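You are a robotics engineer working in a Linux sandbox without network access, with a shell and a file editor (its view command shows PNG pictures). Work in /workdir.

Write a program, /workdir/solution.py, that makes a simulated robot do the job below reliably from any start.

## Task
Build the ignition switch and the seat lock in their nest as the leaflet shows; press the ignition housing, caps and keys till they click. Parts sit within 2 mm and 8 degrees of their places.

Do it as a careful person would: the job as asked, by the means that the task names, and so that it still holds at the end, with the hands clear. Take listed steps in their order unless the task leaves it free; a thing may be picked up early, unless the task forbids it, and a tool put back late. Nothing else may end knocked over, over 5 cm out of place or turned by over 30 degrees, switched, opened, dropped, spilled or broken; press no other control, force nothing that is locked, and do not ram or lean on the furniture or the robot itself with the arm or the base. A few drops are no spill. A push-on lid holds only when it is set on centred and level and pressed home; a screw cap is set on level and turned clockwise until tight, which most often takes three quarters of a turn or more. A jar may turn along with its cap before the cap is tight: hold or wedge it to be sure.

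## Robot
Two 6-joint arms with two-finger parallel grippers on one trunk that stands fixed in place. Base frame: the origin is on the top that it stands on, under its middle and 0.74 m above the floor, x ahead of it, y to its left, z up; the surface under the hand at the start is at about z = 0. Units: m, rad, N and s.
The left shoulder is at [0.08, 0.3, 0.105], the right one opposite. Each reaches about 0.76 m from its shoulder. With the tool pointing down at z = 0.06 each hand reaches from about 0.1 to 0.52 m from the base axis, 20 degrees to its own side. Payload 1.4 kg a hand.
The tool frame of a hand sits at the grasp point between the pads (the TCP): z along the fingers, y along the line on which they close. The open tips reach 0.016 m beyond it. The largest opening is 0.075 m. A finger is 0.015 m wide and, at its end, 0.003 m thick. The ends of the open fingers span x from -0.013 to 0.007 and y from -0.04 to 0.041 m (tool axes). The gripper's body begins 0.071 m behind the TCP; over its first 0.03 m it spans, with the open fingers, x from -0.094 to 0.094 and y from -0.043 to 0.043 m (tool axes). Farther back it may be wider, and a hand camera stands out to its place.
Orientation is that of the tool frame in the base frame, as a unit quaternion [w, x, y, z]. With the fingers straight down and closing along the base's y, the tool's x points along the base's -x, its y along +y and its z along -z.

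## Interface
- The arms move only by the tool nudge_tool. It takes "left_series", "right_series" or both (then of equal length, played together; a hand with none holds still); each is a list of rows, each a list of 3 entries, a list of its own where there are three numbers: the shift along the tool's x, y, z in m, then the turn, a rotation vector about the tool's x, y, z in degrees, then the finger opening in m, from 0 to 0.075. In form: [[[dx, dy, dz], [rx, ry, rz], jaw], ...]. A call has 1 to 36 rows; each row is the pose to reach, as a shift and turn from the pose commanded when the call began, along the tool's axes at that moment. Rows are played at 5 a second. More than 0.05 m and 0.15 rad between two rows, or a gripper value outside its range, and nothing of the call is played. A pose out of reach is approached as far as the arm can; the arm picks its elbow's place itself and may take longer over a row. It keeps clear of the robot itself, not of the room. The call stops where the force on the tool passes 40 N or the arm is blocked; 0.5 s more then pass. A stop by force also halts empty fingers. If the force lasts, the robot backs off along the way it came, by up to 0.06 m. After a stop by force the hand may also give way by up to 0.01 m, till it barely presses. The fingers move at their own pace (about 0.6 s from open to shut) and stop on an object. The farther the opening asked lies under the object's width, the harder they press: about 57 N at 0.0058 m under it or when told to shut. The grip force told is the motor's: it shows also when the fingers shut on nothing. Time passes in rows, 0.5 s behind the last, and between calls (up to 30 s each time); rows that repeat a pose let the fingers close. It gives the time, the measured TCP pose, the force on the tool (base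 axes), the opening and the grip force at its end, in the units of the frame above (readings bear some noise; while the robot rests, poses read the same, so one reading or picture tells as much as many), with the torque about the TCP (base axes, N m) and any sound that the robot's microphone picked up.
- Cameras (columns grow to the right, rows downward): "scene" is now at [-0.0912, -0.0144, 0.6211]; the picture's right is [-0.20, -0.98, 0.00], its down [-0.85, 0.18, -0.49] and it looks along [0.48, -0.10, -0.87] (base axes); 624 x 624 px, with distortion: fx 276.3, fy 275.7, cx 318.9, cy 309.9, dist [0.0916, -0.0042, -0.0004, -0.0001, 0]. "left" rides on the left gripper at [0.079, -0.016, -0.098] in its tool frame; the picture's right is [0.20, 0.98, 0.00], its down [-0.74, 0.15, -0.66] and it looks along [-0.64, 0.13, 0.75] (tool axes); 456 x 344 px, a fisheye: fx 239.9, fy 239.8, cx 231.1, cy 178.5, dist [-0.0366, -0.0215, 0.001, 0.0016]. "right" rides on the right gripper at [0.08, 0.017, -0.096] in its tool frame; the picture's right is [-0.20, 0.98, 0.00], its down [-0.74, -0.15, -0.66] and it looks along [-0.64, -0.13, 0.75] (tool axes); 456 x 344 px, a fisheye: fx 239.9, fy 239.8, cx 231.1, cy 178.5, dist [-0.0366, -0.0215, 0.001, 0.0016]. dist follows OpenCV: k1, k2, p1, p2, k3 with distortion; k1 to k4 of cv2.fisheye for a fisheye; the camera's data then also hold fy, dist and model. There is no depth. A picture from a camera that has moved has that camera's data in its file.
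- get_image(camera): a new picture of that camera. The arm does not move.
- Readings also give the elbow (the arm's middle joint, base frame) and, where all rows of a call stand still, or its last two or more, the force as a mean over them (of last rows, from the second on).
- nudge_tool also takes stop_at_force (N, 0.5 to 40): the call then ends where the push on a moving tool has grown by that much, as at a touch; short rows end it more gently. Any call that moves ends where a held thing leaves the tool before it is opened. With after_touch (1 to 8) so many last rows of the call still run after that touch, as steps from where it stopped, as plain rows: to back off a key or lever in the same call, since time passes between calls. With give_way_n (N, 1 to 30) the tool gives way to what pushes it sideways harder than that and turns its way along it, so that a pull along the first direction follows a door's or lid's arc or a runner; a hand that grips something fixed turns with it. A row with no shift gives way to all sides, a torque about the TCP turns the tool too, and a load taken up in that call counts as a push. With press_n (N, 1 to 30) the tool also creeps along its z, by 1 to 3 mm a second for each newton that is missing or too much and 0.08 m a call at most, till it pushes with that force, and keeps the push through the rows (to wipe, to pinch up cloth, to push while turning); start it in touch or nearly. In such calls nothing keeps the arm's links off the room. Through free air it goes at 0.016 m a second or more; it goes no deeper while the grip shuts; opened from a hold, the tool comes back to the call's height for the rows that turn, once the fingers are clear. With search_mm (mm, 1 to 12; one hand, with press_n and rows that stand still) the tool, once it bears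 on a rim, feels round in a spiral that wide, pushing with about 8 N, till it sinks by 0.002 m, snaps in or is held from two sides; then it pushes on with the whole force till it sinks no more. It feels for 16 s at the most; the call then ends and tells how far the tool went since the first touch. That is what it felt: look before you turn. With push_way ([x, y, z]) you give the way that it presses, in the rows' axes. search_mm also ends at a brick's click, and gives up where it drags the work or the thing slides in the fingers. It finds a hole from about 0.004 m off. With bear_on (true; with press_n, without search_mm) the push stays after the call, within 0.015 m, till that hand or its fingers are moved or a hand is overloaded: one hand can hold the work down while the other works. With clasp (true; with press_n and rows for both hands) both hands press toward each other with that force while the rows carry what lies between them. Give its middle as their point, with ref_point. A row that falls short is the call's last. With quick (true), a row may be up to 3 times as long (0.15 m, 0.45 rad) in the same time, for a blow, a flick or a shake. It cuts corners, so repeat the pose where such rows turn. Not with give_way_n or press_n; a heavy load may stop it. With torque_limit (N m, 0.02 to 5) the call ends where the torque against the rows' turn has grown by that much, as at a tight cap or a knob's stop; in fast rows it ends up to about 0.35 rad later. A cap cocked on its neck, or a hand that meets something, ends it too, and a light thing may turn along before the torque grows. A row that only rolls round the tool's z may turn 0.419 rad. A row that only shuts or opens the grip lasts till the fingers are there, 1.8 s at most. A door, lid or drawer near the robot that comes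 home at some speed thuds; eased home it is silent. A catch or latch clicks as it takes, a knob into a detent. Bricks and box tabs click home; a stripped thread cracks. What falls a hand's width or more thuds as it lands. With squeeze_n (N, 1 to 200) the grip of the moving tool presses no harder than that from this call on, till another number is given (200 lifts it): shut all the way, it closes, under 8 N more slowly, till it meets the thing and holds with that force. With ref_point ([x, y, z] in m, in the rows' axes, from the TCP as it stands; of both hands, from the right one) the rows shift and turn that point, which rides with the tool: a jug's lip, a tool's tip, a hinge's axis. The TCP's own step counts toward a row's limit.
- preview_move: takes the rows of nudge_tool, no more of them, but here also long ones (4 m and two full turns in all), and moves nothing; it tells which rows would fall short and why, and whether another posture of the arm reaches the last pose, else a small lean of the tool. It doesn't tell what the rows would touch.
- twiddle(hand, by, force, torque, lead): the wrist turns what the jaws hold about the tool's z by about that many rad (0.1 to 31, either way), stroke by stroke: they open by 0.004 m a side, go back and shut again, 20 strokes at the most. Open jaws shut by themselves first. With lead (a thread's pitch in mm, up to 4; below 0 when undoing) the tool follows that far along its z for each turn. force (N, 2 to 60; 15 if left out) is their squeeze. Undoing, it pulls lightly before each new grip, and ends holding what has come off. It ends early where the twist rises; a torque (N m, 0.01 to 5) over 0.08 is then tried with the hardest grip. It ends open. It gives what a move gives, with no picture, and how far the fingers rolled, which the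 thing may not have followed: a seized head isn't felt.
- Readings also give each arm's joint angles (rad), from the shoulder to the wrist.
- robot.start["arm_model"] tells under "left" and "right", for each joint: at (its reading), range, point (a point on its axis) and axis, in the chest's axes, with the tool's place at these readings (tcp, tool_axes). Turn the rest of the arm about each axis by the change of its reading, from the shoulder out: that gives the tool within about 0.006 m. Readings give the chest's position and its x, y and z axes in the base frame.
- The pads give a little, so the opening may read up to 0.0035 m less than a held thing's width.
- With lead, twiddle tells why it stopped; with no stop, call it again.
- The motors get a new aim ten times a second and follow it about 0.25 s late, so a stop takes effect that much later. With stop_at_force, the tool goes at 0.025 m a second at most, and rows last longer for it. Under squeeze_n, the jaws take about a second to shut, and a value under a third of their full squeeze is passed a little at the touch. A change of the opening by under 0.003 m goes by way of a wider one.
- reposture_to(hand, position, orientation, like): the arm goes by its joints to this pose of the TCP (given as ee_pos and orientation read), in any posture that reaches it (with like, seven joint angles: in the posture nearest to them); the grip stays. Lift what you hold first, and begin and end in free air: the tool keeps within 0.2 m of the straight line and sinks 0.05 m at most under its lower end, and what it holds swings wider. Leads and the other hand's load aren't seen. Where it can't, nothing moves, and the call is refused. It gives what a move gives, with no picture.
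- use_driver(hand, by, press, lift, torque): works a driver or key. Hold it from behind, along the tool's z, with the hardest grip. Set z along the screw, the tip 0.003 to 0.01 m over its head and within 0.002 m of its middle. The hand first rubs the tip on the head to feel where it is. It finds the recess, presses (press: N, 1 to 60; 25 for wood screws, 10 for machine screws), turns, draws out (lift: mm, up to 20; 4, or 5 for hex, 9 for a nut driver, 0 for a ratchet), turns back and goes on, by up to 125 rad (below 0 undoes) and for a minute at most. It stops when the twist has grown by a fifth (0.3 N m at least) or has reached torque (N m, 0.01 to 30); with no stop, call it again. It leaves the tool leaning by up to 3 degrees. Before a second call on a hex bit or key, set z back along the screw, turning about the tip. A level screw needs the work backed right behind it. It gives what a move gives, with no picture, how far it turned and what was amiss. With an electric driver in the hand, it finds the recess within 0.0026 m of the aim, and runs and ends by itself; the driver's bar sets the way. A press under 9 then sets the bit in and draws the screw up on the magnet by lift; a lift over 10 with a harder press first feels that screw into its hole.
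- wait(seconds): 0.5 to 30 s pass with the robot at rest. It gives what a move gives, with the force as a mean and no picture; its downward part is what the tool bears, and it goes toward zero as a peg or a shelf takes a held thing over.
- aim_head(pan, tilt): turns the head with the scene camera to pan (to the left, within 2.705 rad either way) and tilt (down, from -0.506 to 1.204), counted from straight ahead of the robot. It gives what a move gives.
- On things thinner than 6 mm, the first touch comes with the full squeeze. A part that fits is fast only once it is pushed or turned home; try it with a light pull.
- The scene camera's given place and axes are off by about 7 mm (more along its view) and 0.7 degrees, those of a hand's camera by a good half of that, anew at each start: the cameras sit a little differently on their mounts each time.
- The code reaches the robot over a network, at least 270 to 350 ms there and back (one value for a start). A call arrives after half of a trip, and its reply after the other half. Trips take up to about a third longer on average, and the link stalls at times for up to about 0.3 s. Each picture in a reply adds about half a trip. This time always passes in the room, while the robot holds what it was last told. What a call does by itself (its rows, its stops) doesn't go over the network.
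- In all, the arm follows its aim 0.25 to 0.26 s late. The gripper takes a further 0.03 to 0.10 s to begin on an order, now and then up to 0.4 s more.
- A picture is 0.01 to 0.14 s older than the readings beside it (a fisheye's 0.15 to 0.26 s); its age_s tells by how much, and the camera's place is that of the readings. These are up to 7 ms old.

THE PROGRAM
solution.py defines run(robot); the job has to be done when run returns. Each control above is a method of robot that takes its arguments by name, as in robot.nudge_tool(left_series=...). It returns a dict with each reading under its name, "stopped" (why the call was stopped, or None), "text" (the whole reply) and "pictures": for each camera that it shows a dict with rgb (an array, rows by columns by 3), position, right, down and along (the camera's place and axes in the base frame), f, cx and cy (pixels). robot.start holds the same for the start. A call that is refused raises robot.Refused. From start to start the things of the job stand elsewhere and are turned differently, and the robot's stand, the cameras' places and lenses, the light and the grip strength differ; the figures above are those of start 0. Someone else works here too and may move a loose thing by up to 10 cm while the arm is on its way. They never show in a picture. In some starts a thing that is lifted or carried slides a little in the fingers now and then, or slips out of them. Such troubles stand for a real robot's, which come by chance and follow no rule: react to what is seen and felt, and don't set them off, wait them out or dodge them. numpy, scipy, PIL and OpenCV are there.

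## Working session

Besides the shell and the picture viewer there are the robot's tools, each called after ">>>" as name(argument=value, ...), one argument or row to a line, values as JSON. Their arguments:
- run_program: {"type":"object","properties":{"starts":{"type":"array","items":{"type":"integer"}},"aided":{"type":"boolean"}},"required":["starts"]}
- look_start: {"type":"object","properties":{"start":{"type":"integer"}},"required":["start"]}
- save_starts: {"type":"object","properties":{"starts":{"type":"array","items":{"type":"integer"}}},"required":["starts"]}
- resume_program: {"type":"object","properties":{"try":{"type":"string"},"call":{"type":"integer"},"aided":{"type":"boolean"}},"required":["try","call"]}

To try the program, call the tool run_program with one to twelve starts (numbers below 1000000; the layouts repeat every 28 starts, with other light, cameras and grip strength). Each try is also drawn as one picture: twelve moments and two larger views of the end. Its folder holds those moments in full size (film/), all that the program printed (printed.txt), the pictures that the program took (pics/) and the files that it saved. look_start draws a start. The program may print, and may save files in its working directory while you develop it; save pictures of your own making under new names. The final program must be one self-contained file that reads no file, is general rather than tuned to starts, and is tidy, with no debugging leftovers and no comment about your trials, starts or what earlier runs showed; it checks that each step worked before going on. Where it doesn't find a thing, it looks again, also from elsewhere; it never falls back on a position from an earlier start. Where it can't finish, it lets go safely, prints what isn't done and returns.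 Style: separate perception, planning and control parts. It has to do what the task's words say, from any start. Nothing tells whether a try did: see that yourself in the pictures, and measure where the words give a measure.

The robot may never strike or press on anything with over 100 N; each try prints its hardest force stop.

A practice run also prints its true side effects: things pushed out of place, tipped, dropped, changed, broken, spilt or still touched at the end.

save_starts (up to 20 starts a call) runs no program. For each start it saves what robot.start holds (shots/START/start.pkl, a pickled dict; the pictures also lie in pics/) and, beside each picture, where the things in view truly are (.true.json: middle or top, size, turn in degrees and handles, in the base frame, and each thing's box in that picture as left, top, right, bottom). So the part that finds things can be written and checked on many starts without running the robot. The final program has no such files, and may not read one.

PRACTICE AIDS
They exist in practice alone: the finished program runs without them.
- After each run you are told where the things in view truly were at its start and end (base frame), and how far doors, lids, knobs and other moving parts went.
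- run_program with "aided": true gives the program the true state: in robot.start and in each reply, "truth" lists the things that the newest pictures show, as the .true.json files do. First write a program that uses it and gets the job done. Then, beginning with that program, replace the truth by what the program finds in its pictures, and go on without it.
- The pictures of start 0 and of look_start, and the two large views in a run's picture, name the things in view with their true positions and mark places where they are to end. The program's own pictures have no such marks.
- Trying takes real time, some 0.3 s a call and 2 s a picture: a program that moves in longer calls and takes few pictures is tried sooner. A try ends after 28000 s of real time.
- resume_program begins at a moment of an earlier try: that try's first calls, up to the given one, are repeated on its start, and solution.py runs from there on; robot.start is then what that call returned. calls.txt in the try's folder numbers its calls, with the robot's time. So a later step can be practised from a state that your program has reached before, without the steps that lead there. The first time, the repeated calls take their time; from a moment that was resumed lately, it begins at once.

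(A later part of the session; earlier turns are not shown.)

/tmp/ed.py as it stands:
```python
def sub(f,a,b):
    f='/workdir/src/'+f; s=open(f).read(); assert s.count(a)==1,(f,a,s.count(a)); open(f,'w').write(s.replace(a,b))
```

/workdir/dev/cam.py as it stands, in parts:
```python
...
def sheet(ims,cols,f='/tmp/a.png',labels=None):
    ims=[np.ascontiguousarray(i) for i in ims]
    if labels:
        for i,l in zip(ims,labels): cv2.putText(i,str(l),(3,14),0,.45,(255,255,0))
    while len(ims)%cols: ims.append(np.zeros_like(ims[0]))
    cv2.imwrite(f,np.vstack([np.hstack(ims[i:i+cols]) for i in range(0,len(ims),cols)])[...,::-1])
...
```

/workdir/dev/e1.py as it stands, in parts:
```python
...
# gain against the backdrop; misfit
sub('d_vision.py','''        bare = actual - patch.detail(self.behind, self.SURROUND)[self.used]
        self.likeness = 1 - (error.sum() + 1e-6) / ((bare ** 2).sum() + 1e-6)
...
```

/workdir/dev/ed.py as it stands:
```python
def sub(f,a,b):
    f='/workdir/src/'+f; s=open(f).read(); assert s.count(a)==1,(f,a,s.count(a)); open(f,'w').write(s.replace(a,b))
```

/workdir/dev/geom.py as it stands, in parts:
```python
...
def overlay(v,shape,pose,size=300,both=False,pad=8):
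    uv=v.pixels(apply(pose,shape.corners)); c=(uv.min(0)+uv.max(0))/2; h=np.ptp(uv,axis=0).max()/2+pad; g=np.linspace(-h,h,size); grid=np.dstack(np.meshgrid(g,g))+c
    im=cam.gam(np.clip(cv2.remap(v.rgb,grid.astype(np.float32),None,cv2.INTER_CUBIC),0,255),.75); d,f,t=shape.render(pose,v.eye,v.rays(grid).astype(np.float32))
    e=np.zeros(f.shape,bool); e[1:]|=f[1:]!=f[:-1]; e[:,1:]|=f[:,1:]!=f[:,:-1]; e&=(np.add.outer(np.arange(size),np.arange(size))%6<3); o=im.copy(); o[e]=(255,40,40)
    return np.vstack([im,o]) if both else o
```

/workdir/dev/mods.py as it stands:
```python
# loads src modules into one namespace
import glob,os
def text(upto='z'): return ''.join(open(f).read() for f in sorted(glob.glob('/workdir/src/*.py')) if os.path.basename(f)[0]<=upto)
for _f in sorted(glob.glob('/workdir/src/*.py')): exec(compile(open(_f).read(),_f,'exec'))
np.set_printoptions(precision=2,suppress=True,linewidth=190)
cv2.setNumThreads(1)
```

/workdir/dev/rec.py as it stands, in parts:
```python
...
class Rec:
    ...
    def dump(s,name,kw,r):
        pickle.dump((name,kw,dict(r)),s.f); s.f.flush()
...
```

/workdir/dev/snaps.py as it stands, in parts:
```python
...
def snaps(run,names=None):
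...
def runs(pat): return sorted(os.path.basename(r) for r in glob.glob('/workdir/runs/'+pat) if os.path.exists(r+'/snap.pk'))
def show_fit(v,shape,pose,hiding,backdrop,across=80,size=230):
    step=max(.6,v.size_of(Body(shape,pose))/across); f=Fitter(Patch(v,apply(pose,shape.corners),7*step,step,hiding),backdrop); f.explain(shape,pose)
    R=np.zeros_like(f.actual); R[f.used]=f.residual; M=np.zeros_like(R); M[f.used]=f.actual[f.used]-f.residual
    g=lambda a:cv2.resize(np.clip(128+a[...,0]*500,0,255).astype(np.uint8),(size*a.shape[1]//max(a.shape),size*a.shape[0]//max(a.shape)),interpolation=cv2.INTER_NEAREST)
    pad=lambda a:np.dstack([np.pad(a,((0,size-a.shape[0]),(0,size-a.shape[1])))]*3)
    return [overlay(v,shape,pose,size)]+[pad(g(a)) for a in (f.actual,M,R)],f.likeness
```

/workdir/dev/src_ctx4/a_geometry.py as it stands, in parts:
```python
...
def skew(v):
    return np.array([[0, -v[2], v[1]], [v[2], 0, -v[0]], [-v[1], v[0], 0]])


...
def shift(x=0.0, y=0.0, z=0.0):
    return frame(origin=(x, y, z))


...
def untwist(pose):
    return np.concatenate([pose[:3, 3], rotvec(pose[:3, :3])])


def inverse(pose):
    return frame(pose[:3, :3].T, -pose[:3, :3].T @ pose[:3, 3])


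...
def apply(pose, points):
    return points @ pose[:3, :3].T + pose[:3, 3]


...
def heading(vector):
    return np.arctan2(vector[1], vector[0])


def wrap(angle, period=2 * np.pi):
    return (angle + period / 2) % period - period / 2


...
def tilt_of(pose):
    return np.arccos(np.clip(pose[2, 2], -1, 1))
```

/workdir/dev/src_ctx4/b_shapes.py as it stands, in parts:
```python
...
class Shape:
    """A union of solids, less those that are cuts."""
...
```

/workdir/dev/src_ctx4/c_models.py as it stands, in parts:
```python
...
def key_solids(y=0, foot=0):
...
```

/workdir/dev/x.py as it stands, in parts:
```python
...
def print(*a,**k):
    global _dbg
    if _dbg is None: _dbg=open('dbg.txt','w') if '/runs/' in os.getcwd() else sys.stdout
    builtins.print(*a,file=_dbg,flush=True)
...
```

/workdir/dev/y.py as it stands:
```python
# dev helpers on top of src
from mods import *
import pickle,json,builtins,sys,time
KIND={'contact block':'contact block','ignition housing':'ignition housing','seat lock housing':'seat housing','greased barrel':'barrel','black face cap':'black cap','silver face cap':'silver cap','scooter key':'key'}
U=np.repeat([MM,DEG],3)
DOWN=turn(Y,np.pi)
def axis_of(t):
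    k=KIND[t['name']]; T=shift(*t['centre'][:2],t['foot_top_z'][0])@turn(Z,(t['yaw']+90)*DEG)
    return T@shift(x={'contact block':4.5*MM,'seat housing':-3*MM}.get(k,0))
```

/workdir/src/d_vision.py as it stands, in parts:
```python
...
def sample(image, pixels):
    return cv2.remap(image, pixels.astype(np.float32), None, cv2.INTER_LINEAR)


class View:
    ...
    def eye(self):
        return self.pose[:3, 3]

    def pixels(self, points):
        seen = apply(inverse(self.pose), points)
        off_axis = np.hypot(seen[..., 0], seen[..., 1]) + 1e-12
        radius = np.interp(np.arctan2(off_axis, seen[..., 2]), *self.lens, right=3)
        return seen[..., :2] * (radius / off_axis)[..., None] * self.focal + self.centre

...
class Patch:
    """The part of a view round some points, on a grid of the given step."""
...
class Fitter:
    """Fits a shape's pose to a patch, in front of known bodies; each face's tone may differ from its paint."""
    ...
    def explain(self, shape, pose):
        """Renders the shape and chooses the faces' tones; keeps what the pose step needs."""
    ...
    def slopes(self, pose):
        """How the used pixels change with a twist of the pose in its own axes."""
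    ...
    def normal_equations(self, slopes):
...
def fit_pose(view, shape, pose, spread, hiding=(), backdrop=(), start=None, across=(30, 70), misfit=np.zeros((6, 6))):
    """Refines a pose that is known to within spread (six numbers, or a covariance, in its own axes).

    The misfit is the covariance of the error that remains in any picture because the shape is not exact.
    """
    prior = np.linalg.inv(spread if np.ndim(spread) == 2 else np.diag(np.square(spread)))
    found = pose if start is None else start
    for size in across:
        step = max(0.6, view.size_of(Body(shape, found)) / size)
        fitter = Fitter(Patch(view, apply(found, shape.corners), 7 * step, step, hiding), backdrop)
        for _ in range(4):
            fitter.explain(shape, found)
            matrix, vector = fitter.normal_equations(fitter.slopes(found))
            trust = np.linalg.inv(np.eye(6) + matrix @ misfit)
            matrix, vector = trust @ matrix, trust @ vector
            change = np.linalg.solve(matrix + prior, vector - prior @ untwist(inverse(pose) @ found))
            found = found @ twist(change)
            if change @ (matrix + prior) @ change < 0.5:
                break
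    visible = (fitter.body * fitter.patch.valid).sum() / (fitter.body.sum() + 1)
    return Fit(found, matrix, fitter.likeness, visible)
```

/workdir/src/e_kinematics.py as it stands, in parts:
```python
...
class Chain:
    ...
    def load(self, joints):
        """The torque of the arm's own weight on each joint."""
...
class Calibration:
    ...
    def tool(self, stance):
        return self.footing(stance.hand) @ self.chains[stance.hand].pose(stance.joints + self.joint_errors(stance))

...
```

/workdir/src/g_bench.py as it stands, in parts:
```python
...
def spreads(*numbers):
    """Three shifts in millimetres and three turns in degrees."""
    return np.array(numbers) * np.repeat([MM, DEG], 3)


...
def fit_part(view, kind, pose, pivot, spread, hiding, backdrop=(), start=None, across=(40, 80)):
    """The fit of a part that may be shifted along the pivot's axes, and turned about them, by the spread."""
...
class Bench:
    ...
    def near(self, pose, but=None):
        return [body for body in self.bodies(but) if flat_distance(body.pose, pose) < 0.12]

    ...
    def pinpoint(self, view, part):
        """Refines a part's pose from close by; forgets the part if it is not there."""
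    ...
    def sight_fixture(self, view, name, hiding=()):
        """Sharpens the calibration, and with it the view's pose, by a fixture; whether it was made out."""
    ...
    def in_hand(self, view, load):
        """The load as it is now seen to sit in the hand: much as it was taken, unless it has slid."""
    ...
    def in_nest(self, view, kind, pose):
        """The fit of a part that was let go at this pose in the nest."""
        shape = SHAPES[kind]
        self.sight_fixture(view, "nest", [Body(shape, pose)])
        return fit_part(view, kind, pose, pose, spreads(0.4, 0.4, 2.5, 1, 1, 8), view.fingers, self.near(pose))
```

```bash
cd /workdir; for r in runs/015_start*; do echo "#### $r"; sed -n '/== ignition key/,$p' $r/dbg.txt | grep 'sight key\|pinpoint\|^!!' | head -14 | cut -c1-130; done
```

```text
#### runs/015_start0
  sight key holder False 0.49 [-0.9 -5.5  1.7 -0.5 -0.9 -0.6]
  pinpoint #228 False 0.32 {err [-1.3  3.5  0. ] yaw 1 tilt 0/0}
  sight key holder False 0.47 [-1.2 -5.9  1.5 -1.  -0.3 -0.6]
  pinpoint #232 True 0.38 {err [-0.8  3.5  0. ] yaw 1 tilt 0/0}
  sight key holder False 0.48 [-1.  -5.8  1.5 -0.9 -0.5 -0.7]
  pinpoint #236 False 0.34 {err [-0.8  3.5  0. ] yaw 1 tilt 0/0}
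!! ignition key: the key is no longer there; trying again
!! ignition key: stopped in row 31 (left hand): the arm was blocked (forearm on the other arm); the commanded pose is now the meas
!! ignition key: the right arm fell short; trying again
!! ignition key: the left arm fell short; trying again
!! ignition key: the right arm fell short; trying again
!! ignition key: the left arm fell short; trying again
!! ignition key: no grip on the key can be reached; trying again
!! ignition key: the right arm fell short; trying again
#### runs/015_start12
  sight key holder False 0.52 [ 1.2 -5.9  0.  -0.4 -0.6 -0.1]
  pinpoint #210 True 0.41 {err [-1.4  3.9  0. ] yaw -0 tilt 0/0}
  sight key holder False 0.55 [ 1.3 -5.7  0.4 -0.4 -0.9 -0.1]
  pinpoint #213 False 0.31 {err [-1.4  3.9  0. ] yaw -0 tilt 0/0}
!! ignition key: the key is no longer there; trying again
  sight key holder False 0.47 [ 1.6 -6.   0.6 -0.1 -0.9  0.2]
  pinpoint #218 True 0.38 {err [-1.3  3.9  0. ] yaw -0 tilt 0/0}
  sight key holder False 0.42 [ 1.5 -5.2  0.8  0.3 -1.1  0.1]
  pinpoint #222 True 0.37 {err [-1.3  3.9  0. ] yaw -0 tilt 0/0}
!! seat lock key: the right arm fell short; trying again
!! seat lock key: the right arm fell short; trying again
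!! seat lock key: the right arm fell short; trying again
!! seat lock key: the right arm has no clear way; trying again
!! seat lock key: the left arm fell short; trying again
#### runs/015_start14
#### runs/015_start16
#### runs/015_start17
  sight key holder True 0.59 [ 0.2  0.5 -0.2  0.  -0.5 -0.1]
  pinpoint #209 True 0.55 {err [-0.5  0.2 -0.1] yaw -0 tilt 0/0}
  sight key holder True 0.6 [ 0.6  0.   0.3  0.2 -0.6 -0.1]
  pinpoint #212 True 0.6 {err [-0.2  0.8 -0.1] yaw 0 tilt 0/0}
  sight key holder True 0.76 [-0.2  0.3 -0.2  0.3  0.1  0.1]
  pinpoint #236 True 0.4 {err [-0.3  0.5 -0. ] yaw 0 tilt 0/0}
  sight key holder True 0.76 [ 0.1  0.  -0.1  0.2 -0.2  0.2]
  pinpoint #239 True 0.44 {err [-0.3  0.4 -0. ] yaw 0 tilt 0/0}
#### runs/015_start19
#### runs/015_start20
  sight key holder False 0.53 [ 0.2 -2.6  1.2 -0.1 -0.9 -0.3]
  pinpoint #203 True 0.35 {err [-0.4  1.9  0. ] yaw 0 tilt 0/0}
  sight key holder False 0.49 [ 0.3 -2.7  1.8 -0.1 -1.1 -0.2]
  pinpoint #207 True 0.39 {err [-0.4  1.9  0. ] yaw 0 tilt 0/0}
  sight key holder True 0.7 [ 0.2 -0.2  1.1 -0.4 -0.3  0. ]
  pinpoint #228 True 0.48 {err [-1.1  0.1  0.2] yaw -0 tilt 0/0}
  sight key holder True 0.74 [ 0.4 -0.2  0.3 -0.1 -0.3 -0.1]
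  pinpoint #232 True 0.39 {err [-0.6 -0.1  0.2] yaw -0 tilt 0/0}
#### runs/015_start21
  sight key holder True 0.62 [ 0.4 -0.6  1.8 -0.3 -0.5  0. ]
  pinpoint #238 True 0.39 {err [-0.3 -1.   0.3] yaw -0 tilt 0/0}
  sight key holder True 0.62 [ 0.2 -0.2  0.2  0.3 -0.3  0. ]
  pinpoint #241 True 0.4 {err [-0.1 -1.4  0.3] yaw -0 tilt 0/0}
  sight key holder True 0.79 [-0.3  0.5 -0.   0.4  0.2  0.2]
  pinpoint #262 True 0.46 {err [-0.5 -2.   0.3] yaw -0 tilt 0/0}
  sight key holder True 0.77 [ 0.   0.2  0.1  0.5 -0.1  0.2]
  pinpoint #266 True 0.42 {err [-0.5 -2.2  0.4] yaw -0 tilt 0/0}
#### runs/015_start23
  sight key holder True 0.61 [ 0.4 -0.2  0.5 -0.2 -0.6 -0. ]
  pinpoint #212 True 0.46 {err [-1.7 -1.8 -0. ] yaw -0 tilt 0/0}
  sight key holder True 0.64 [ 0.3  0.2 -0.1 -0.  -0.6 -0.1]
  pinpoint #216 True 0.46 {err [-1.4 -2.2 -0.1] yaw -1 tilt 0/0}
  sight key holder True 0.79 [ 0.1  0.1 -0.6  0.3 -0.   0.2]
  pinpoint #232 True 0.49 {err [-1.  -2.5 -0.1] yaw -0 tilt 0/0}
  sight key holder True 0.74 [ 0.1 -0.1  0.1  0.1 -0.2  0.1]
  pinpoint #236 True 0.48 {err [-0.9 -2.1 -0.1] yaw -0 tilt 0/0}
#### runs/015_start26
#### runs/015_start27
#### runs/015_start9
  sight key holder True 0.61 [ 0.3  0.  -0.1 -0.1 -0.6 -0.1]
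  pinpoint #211 True 0.4 {err [-0.3 -0.2 -0.1] yaw -0 tilt 0/0}
  sight key holder False 0.53 [ 0.5 -0.4  0.6 -0.  -0.5  0.1]
  pinpoint #214 True 0.41 {err [-0.3 -0.2 -0.1] yaw -0 tilt 0/0}
!! ignition key: the key cannot be put down as it is held; trying again
!! ignition key: the key cannot be put down as it is held; trying again
!! ignition key: the key cannot be put down as it is held; trying again
!! ignition key: the key cannot be put down as it is held; trying again
!! ignition key: the key cannot be put down as it is held; trying again
!! ignition key: the key cannot be put down as it is held; trying again
!! ignition key: the key cannot be put down as it is held; trying again
!! ignition key: the key cannot be put down as it is held; trying again
!! Stopped: the ignition key could not be built in.  Not done: ignition key, seat lock key.
```

```bash
cd /workdir/dev; cat > k6.py <<'E'
from snaps import *
ims=[]
for run in ('015_start0','015_start17','015_start21'):
  k=0
  for name,b,v,a in snaps(run,['pinpoint']):
    if a[0].kind!='key': continue
    k+=1
    if k not in (1,2,4): continue
    sh,pose=b.fixtures['key holder']
    n=sum(p.fixture=='key holder' for p in b.parts)
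    S=Shape(sh.solids+[s for y in (-21,21)[2-n:] for s in key_solids(y,5.7)])
    ims.append(overlay(v,S,pose,400,pad=4))
cam.sheet(ims[:9],3)
E
OMP_NUM_THREADS=1 python k6.py
```

```text
(no output)
```

View /tmp/a.png

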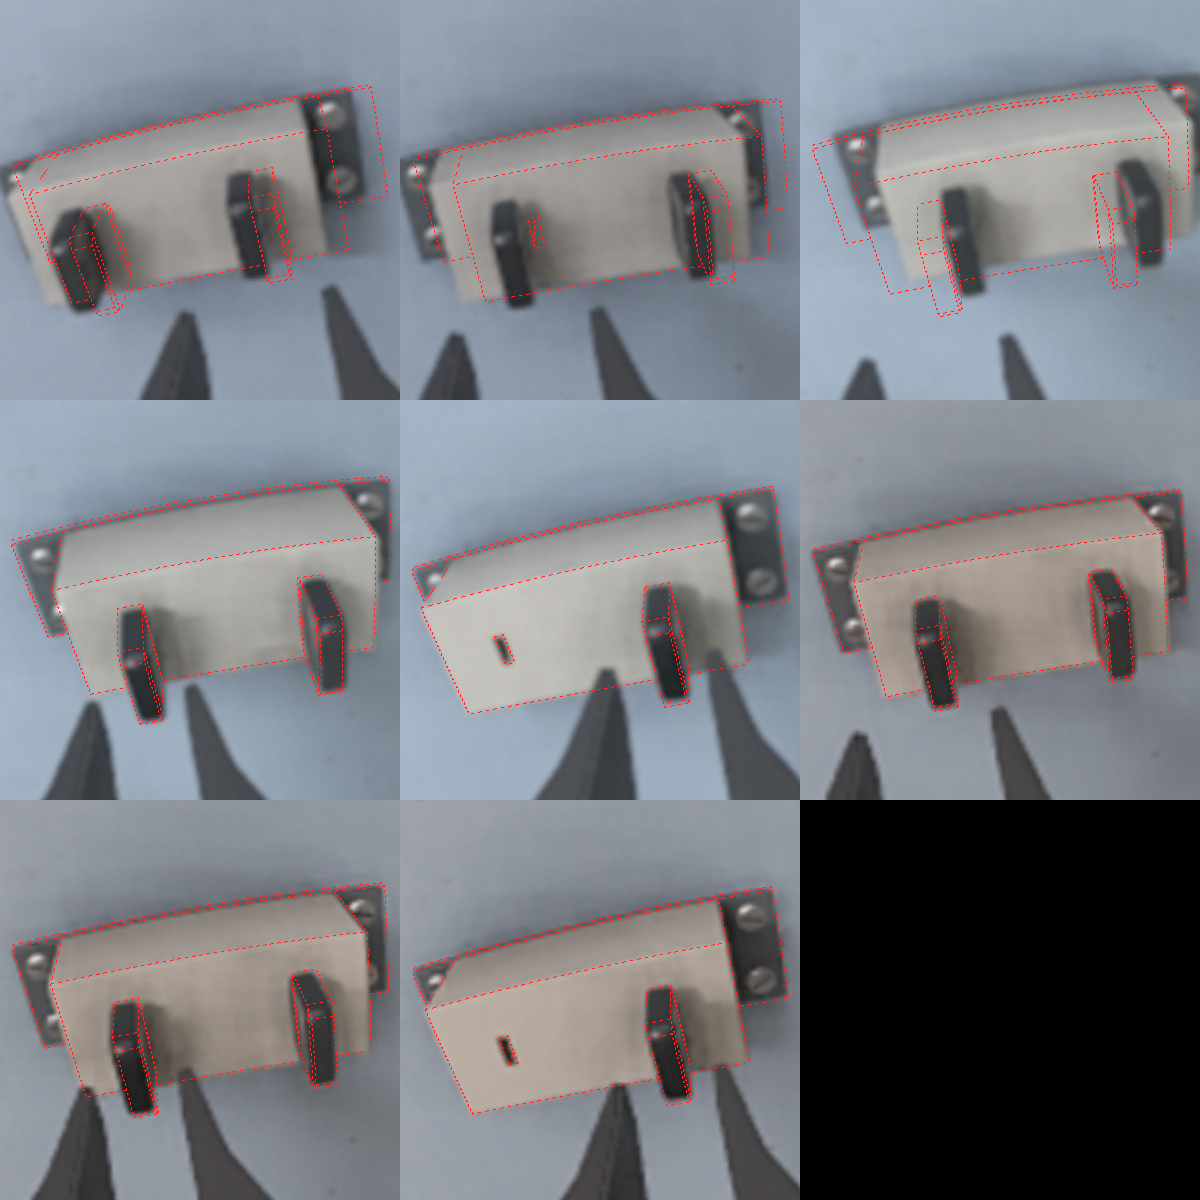

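```bash
cd /workdir/dev; cp -r ../src src_ctx5; cat > k7.py <<'E'
from snaps import *
# screws position: ortho view of holder base
ims=[]
for run in ('015_start17','015_start21','015_start23'):
  S=[s for s in snaps(run,['pinpoint']) if s[3][0].kind=='key']
  for name,b,v,a in S[-1:]:
    b.sight_fixture(v,'key holder'); sh,pose=b.fixtures['key holder']
    x,y=np.mgrid[20:-20:-.125,-30:-60:-.125]*MM
    im=sample(v.rgb,v.pixels(apply(pose,np.dstack([x,y,0*x+4*MM])))); im2=sample(v.rgb,v.pixels(apply(pose,np.dstack([x,-y,0*x+4*MM]))))
    for i in (im,im2):
        i=cam.gam(np.clip(i,0,255)); i[::40,::3]=(255,0,0); i[::3,::40]=(255,0,0); ims.append(i)
    o,l=show_fit(v,SHAPES['key'],a[0].pose,v.fingers,b.near(a[0].pose,a[0]),size=240); print(l)
    ims+= [np.pad(i,((0,80),(0,0),(0,0))) for i in o]
cam.sheet(ims,6)
E
OMP_NUM_THREADS=1 python k7.py
```

```text
0.820992817551191
0.7905183889506416
0.762336983900174
```

View /tmp/a.png

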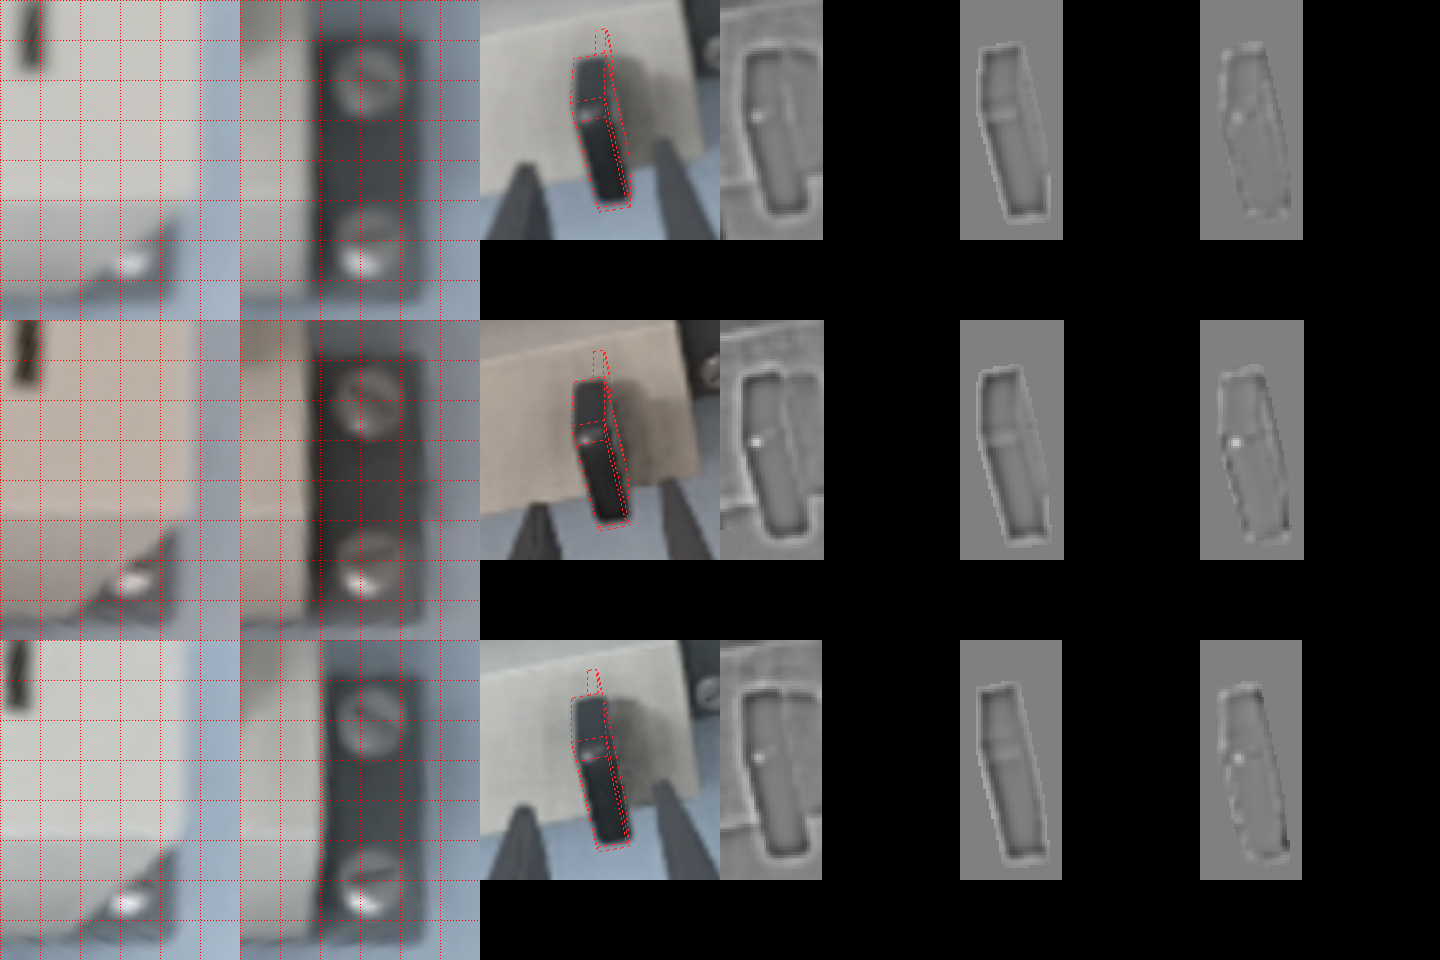

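```bash
cd /workdir/dev; cat > k7.py <<'E'
from snaps import *
import mods
for run in ('015_start17','015_start21'):
  S=[s for s in snaps(run,['pinpoint']) if s[3][0].kind=='key']
  for name,b,v,a in S[-2:]:
    b.sight_fixture(v,'key holder'); p=a[0]; oth=b.near(p.pose,p)
    f=fit_part(v,'key',p.pose,p.pose,spreads(.4,.4,.4,.6,.6,3),v.fingers,oth)
    print(f.likeness,f.visible,untwist(inverse(p.pose)@f.pose)/U,show_fit(v,SHAPES['key'],f.pose,v.fingers,oth)[1],show_fit(v,SHAPES['key'],p.pose,v.fingers,oth)[1],len(oth))
E
OMP_NUM_THREADS=1 python k7.py
```

```text
0.3896423683823479 0.9990530303030303 [ 0.2328  0.7041  0.0659 -0.4933  0.1333  0.4774] 0.3899452562121663 0.8696423355836759 1
0.43723522109677254 0.9991652754590985 [ 0.3171  0.7211  0.0767 -0.4959  0.2262  0.3689] 0.38637981015138123 0.820992817551191 1
0.4317779676019147 0.9989561586638831 [ 0.1732  0.4905  0.0784 -0.3442  0.0275  0.6995] 0.4134429956187957 0.8130525694524113 1
0.4178497851316197 0.999140154772141 [ 0.245   0.4979  0.0748 -0.3735  0.1754  0.8381] 0.47337692180730734 0.7905183889506416 1
```

```bash
cd /workdir/dev; cat > k7.py <<'E'
from snaps import *
import mods
ims=[]
for run in ('015_start17',):
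  S=[s for s in snaps(run,['pinpoint']) if s[3][0].kind=='key']
  for name,b,v,a in S[-2:-1]:
    b.sight_fixture(v,'key holder'); p=a[0]; oth=b.near(p.pose,p)
    f=fit_part(v,'key',p.pose,p.pose,spreads(.4,.4,.4,.6,.6,3),v.fingers,oth)
    for P in (p.pose,f.pose): ims+=show_fit(v,SHAPES['key'],P,v.fingers,oth)[0]
    for dy in np.arange(-.6,1.3,.2):
        P=p.pose@shift(y=dy*MM); sh=SHAPES['key']; F=Fitter(Patch(v,apply(p.pose,sh.corners),7*.6,.6,v.fingers),oth); F.explain(sh,P); m,vec=F.normal_equations(F.slopes(P))
        print('%.1f like %.2f expl %.1f err %.1f step %.2f'%(dy,F.likeness,F.explained,(F.residual**2).sum(),vec[1]/m[1,1]/MM))
cam.sheet(ims,4)
E
OMP_NUM_THREADS=1 python k7.py
```

```text
-0.6 like 0.62 expl 3.0 err 1.8 step 0.48
-0.4 like 0.76 expl 3.5 err 1.1 step 0.30
-0.2 like 0.82 expl 3.6 err 0.8 step 0.15
0.0 like 0.87 expl 3.5 err 0.5 step 0.00
0.2 like 0.84 expl 3.3 err 0.6 step -0.09
0.4 like 0.80 expl 3.0 err 0.8 step -0.21
0.6 like 0.64 expl 2.3 err 1.3 step -0.28
0.8 like 0.51 expl 1.7 err 1.7 step -0.38
1.0 like 0.40 expl 1.4 err 2.0 step -0.43
1.2 like 0.36 expl 1.2 err 2.1 step -0.51
```

View /tmp/a.png

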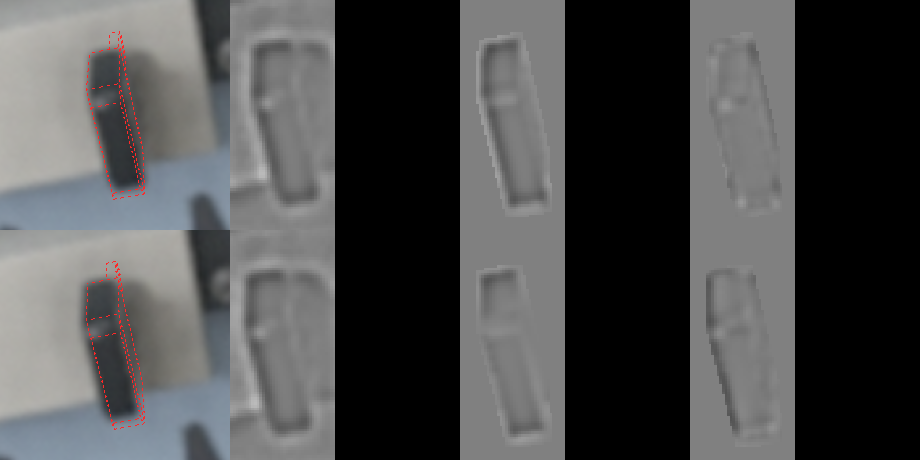

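```bash
cd /workdir/dev; cat > k7.py <<'E'
from snaps import *
import mods
S=[s for s in snaps('015_start17',['pinpoint']) if s[3][0].kind=='key']
name,b,v,a=S[-2]
b.sight_fixture(v,'key holder'); p=a[0]; oth=b.near(p.pose,p)
ne=Fitter.normal_equations; sl=Fitter.slopes
def s2(s,pose): s.P=pose; return sl(s,pose)
def n2(s,x):
    m,vec=ne(s,x); print('step %.2f like %.2f'%(s.patch.step,s.likeness),untwist(inverse(p.pose)@s.P)/U,'sig',1/np.sqrt(np.diag(m))/U,'1d',vec/np.diag(m)/U); return m,vec
Fitter.slopes=s2; Fitter.normal_equations=n2
f=fit_part(v,'key',p.pose,p.pose,spreads(.4,.4,.4,.6,.6,3),v.fingers,oth)
print(untwist(inverse(p.pose)@f.pose)/U)
E
OMP_NUM_THREADS=1 python k7.py
```

```text
step 1.09 like 0.84 [0. 0. 0. 0. 0. 0.] sig [0.1154 0.0579 0.2452 0.0678 0.1497 0.3757] 1d [ 0.0084 -0.0286  0.1295  0.0514  0.0145  0.2479]
step 1.09 like 0.71 [-0.0038  0.4723 -0.0135 -0.2247  0.0088  0.4587] sig [0.1316 0.0882 0.2906 0.1059 0.1707 0.5224] 1d [ 0.0295 -0.25    0.425   0.3248  0.0248  0.7756]
step 0.60 like 0.59 [ 0.0927  0.3881  0.0256 -0.2751  0.0545  0.0389] sig [0.0618 0.0503 0.1409 0.0629 0.0836 0.299 ] 1d [-0.1238 -0.3033  0.0157  0.411  -0.1754  1.2112]
step 0.60 like 0.41 [ 0.1092  0.8644 -0.0149 -0.4811  0.0695  0.9655] sig [0.0743 0.0786 0.1684 0.1013 0.1004 0.433 ] 1d [-0.1054 -0.4699  0.0376  0.65   -0.1545  1.3963]
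step 0.60 like 0.39 [ 0.2524  0.7229  0.0751 -0.5215  0.1044  0.5569] sig [0.0799 0.0789 0.1747 0.1012 0.107  0.4419] 1d [-0.2388 -0.4693 -0.2447  0.6427 -0.3303  1.4402]
[ 0.2328  0.7041  0.0659 -0.4933  0.1333  0.4774]
```

```bash
cd /workdir/dev; cat > r1.py <<'E'
# regression of pinpoint / in_hand / in_nest against truth; usage r1.py what runs-pattern tag
from snaps import *
import mods,multiprocessing as mp
def refresh(b):
    for n,(s,p) in list(b.fixtures.items()): b.fixtures[n]=Body(SHAPES[n],p)
    b.built=[Body(SHAPES[st.kind],x.pose) for st,x in zip(STEPS,b.built)]
    return b
def err(v,k,pose):
    T=[t for t in v.truth if t[0]==k]
    if not T: return None
    c=apply(pose,SHAPES[k].middle); t=min(T,key=lambda t:np.linalg.norm(t[3]-c))
    return [*((c-t[3])/MM),wrap(heading(pose[:,0])-heading(t[1][:,0]),2*np.pi/SYMMETRY[k])/DEG*(SYMMETRY[k]<9),tilt_of(pose)/DEG-t[2]]
def one(a):
    what,run=a; out=[]; F=[]; fp=mods.fit_pose
    def f2(*a,**k): F.append(fp(*a,**k)); return F[-1]
    mods.fit_pose=f2; last=None
    for name,b,v,args in snaps(run,[what,'pinpoint'] if what=='in_hand' else [what]):
        refresh(b); t0=time.process_time()
        if name!=what: last=None; continue
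        if what=='pinpoint': p=args[0]; ok=b.pinpoint(v,p); k,pose=p.kind,p.pose
        if what=='in_hand':
            l=args[0] if last is None else last; last=b.in_hand(v,l); ok=last.taken is l.taken; k,pose=l.kind,v.tool@last.held
        if what=='in_nest': k=args[0]; f=b.in_nest(v,*args); ok=True; pose=f.pose
        e=err(v,k,pose)
        if e: out.append((run,v.n,k,ok,max(f.likeness for f in F[-2:]) if what=='in_hand' else F[-1].likeness,np.linalg.norm(pose[:2,3]),time.process_time()-t0,e))
    mods.fit_pose=fp
    return out
if __name__=='__main__':
    what=sys.argv[1]
    with mp.Pool(2) as P: R=sum(P.map(one,[(what,r) for r in runs(sys.argv[2])],1),[])
    pickle.dump(R,open('/tmp/r1_%s_%s.pkl'%(what,sys.argv[3]),'wb'))
    for k in STOCK:
        S=[r for r in R if r[2]==k and (what!='in_hand' or r[5]<.06)]
        if not S: continue
        E=np.array([r[7] for r in S]); L=np.array([r[4] for r in S])
        print('%-17s n %2d notok %d like min %.2f med %.2f rms'%(k,len(S),sum(not r[3] for r in S),L.min(),np.median(L)),np.sqrt((E**2).mean(0)).round(1),'max',np.abs(E).max(0).round(1),'t %.1f'%np.mean([r[6] for r in S]))
E
export OMP_NUM_THREADS=1; time python r1.py in_hand '015*' old
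python - <<'E'
from ed import sub
sub('d_vision.py','''            trust = np.linalg.inv(np.eye(6) + matrix @ misfit)
''','''            sideways = np.vstack([skew(apply(inverse(found), view.eye) - shape.middle), np.zeros((3, 3))])
            in_place = np.eye(6) - sideways @ np.linalg.pinv(sideways.T @ matrix @ sideways, 1e-9) @ sideways.T @ matrix
            trust = np.linalg.inv(np.eye(6) + matrix @ in_place @ misfit @ in_place.T)
''')
sub('d_vision.py','''    The misfit is the covariance of the error that remains in any picture because the shape is not exact.
''','''    The misfit is the covariance of the errors in turn and distance that remain in any picture because the
    shape is not exact; they leave the shape's place in the picture as it is.
''')
E
time python r1.py in_hand '015*' new
```

```text
contact block     n 31 notok 0 like min 0.77 med 0.88 rms [0.5 0.9 1.1 1.3 0.5] max [1.1 2.4 1.9 4.  0.9] t 0.4
ignition housing  n 26 notok 1 like min 0.74 med 0.91 rms [0.5 1.2 2.4 1.  1.1] max [ 1.2  3.4 10.4  2.1  4.8] t 0.5
seat housing      n 36 notok 1 like min 0.70 med 0.75 rms [  4.2   0.6   0.7 119.5   0.7] max [  7.1   1.7   2.  180.    1.8] t 0.5
barrel            n 33 notok 0 like min 0.81 med 0.86 rms [0.8 1.1 1.1 3.3 1.2] max [1.9 2.5 2.  7.9 1.9] t 1.0
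black cap         n 16 notok 0 like min 0.76 med 0.97 rms [0.7 0.7 0.5 0.  0.5] max [1.3 1.3 1.  0.  0.9] t 0.4
silver cap        n 15 notok 0 like min 0.55 med 0.65 rms [0.4 0.4 0.6 0.  0.7] max [0.9 1.1 1.2 0.  1.6] t 0.4
key               n 27 notok 4 like min 0.36 med 0.87 rms [1.2 0.5 0.8 3.  1.8] max [3.3 1.3 2.1 6.6 6.3] t 0.2
contact block     n 31 notok 0 like min 0.82 med 0.89 rms [0.5 0.8 1.1 1.3 0.6] max [1.1 1.9 1.8 4.1 0.9] t 0.4
ignition housing  n 26 notok 0 like min 0.75 med 0.90 rms [0.6 1.4 3.1 1.1 0.9] max [1.2 3.3 8.1 2.2 3.6] t 0.5
seat housing      n 36 notok 1 like min 0.67 med 0.76 rms [  4.2   0.5   0.8 119.3   0.6] max [  7.    1.3   2.3 179.8   1.5] t 0.5
barrel            n 33 notok 0 like min 0.82 med 0.87 rms [0.8 1.  1.  3.5 1.1] max [1.8 2.4 1.8 7.9 1.9] t 1.0
black cap         n 16 notok 0 like min 0.75 med 0.97 rms [0.7 0.7 0.5 0.  0.5] max [1.2 1.4 1.  0.  1. ] t 0.4
silver cap        n 15 notok 0 like min 0.56 med 0.66 rms [0.4 0.4 0.4 0.  0.6] max [0.9 0.9 0.7 0.  0.9] t 0.5
key               n 27 notok 2 like min 0.23 med 0.87 rms [1.1 0.5 0.9 3.2 1.6] max [2.6 1.2 1.9 7.8 6.5] t 0.2
real	1m28.639s
user	2m36.334s
sys	0m1.887s

real	1m29.867s
user	2m38.481s
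sys	0m1.477s
```

```bash
cd /workdir/dev; cat > r2.py <<'E'
import pickle,sys,numpy as np
np.set_printoptions(precision=1,suppress=True)
what,k,thr=sys.argv[1],sys.argv[2],float(sys.argv[3]); tags=sys.argv[4:]
RR=[pickle.load(open('/tmp/r1_%s_%s.pkl'%(what,t),'rb')) for t in tags]
for rs in zip(*RR):
    if rs[0][2].startswith(k) and any(np.abs(np.array(r[7])/[1,1,1,3,2]).max()>thr or r[4]<.5 or not r[3] for r in rs):
        print(rs[0][0][9:],rs[0][1],'d%.0f'%(rs[0][5]*1e3),*['| %s %.2f %s'%('' if r[3] else 'NOT',r[4],np.array(r[7])) for r in rs])
E
python r2.py in_hand ign 2.2 old new; echo; python r2.py in_hand key 2 old new
```

```text
0 108 d344 |  0.71 [ 3.7  2.1  1.  -0.4  0.5] |  0.68 [ 3.6  2.   1.  -0.   0.4]
0 110 d34 |  0.89 [ 0.3 -2.5 -2.  -1.5  0.6] |  0.89 [ 0.3 -2.4 -2.  -1.7  0.6]
0 114 d31 |  0.83 [ 1.2 -2.6 -1.3  0.6 -0.7] |  0.83 [ 1.2 -2.7 -1.4  0.4 -0.8]
12 83 d367 |  0.69 [-2.   4.8  0.4 -0.3  0.8] |  0.67 [-2.   4.7  0.3 -0.3  0.7]
14 82 d271 |  0.74 [-1.2  3.2  0.3  0.7  0.4] |  0.75 [-1.1  3.   0.2  0.7  0.5]
16 96 d254 | NOT 0.59 [-1.  -4.9 12.7 -0.3  7.2] | NOT 0.65 [-0.9 -3.7  9.4 -1.7  4.9]
16 98 d32 |  0.82 [ 0.3 -3.4 10.4  0.1 -4.8] |  0.88 [ 0.4 -2.   7.7 -0.4 -3.6]
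16 102 d37 | NOT 0.80 [ 0.1 -0.8  2.   0.1  0.6] |  0.80 [ 0.3 -2.   5.9 -0.1  0.9]
16 104 d33 |  0.94 [ 0.2 -1.3  2.8 -0.4 -0.1] |  0.94 [ 0.6 -3.1  8.1 -1.1  0. ]
16 108 d32 |  0.94 [ 0.6 -1.2  2.7 -0.5 -0.3] |  0.94 [ 1.2 -3.3  8.  -1.8 -0.4]
17 71 d394 |  0.78 [ 1.9  2.8  1.4 -0.7  0.4] |  0.79 [ 1.9  2.6  1.3 -1.1  0.3]
23 77 d330 |  0.76 [-3.4  0.8 -1.3 -1.4  0.5] |  0.79 [-3.5  0.7 -1.3 -1.3  0.4]

17 245 d41 | NOT 0.77 [ 1.2  0.9 -0.4  0.7  2.1] | NOT 0.78 [-0.3  0.6  0.5  4.3  6.5]
17 249 d43 |  0.94 [ 0.8 -0.6 -0.5 -0.6 -2.6] | NOT 0.92 [ 0.3 -0.6  0.9 -1.5 -2.3]
20 238 d41 | NOT 0.74 [ 3.3  0.3 -1.2  3.2  6.3] |  0.33 [ 0.5  0.2 -0.2  3.4 -0.2]
20 240 d41 | NOT 0.85 [ 1.4 -0.7 -2.1  4.5 -4.7] |  0.87 [-0.  -0.5 -0.2  2.1 -1. ]
20 244 d42 | NOT 0.92 [ 0.5  0.2  0.3 -2.2 -1.6] |  0.88 [ 0.2  0.4  0.7 -0.2 -0.6]
20 246 d42 |  0.74 [ 0.6 -0.3  0.1 -6.3 -0.8] |  0.73 [ 0.4 -0.1  0.5 -2.6 -0.3]
21 245 d277 |  0.89 [ 0.6 -2.4 -0.4  0.9 -0.2] |  0.87 [ 0.7 -2.3 -0.4  1.3 -0.3]
21 251 d32 |  0.88 [ 1.6  0.5 -1.1  6.  -0.2] |  0.87 [ 1.7  0.8 -1.2  7.8  0.2]
21 255 d32 |  0.90 [ 1.6  0.1 -1.5  6.6  0.3] |  0.90 [ 1.7  0.1 -1.4  5.5  0.5]
21 270 d234 |  0.85 [ 0.3 -2.   0.6  0.7 -0.3] | NOT 0.89 [ 1.8 -2.4 -0.8  0.2  0. ]
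21 272 d41 |  0.90 [ 1.3 -0.5  0.3 -0.8  0.8] |  0.92 [ 2.6 -0.7 -1.6  1.1  2.5]
21 276 d42 |  0.54 [ 1.3 -0.3  0.2 -1.3 -0.6] |  0.55 [ 2.3 -0.3 -1.9 -0.4 -0.4]
23 220 d276 |  0.88 [-0.6 -2.4  0.4 -0.9 -0.6] |  0.88 [-0.6 -2.4  0.4 -1.4 -0.5]
23 240 d234 |  0.94 [-0.8 -2.1 -0.2 -0.3 -0.1] |  0.96 [-1.  -2.2 -0.2 -0.9 -0.3]
23 242 d42 |  0.36 [ 0.5 -0.7 -0.5 -0.6 -0.4] |  0.23 [ 0.6 -0.8 -0.3  4.4 -0.5]
9 218 d274 | NOT 0.87 [ 2.   0.2 -1.3  2.3  1.2] |  0.90 [ 1.5  0.  -0.6  0.4  0.6]
```

```bash
cd /workdir/dev; cat > k8.py <<'E'
from snaps import *
import mods
ims=[];lab=[]
F=[]; fp=mods.fit_part
def f2(*a,**k): F.append(fp(*a,**k)); return F[-1]
mods.fit_part=f2
for s,n in eval(sys.argv[1]):
  for name,b,v,a in snaps('015_start%d'%s,['in_hand']):
    if v.n!=n: continue
    l=a[0]; b.in_hand(v,l); sh=SHAPES[l.kind]
    for t,P in (('prior',v.tool@l.held),('steady %.2f'%F[-2].likeness,F[-2].pose),('slid %.2f'%F[-1].likeness,F[-1].pose)): ims.append(overlay(v,sh,P,230)); lab.append('%d #%d %s'%(s,n,t))
    print(s,n,'open %.1f'%(v.opening/MM),untwist(l.taken@DOWN)/U)
cam.sheet(ims,6,labels=lab)
E
OMP_NUM_THREADS=1 python k8.py "[(16,96),(20,238),(23,242),(21,276),(17,245),(21,270)]"
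```

```text
16 96 open 19.3 [  0.7797   0.009   24.1246  -0.32    -0.0981 104.5386]
20 238 open 5.3 [ 0.7722  0.0054 51.9172 -0.0163 -0.0849 -0.2844]
23 242 open 5.4 [ 1.2483  0.0969 52.1342 -0.1534 -0.1735  0.0311]
21 276 open 5.4 [ 0.7379  0.0123 53.2311 -0.0162 -0.0924  0.1261]
17 245 open 5.4 [ 0.2731 -0.0213 50.446   0.0319 -0.1173 -0.0735]
21 270 open 5.4 [ 0.7379  0.0123 53.2311 -0.0162 -0.0924  0.1261]
```

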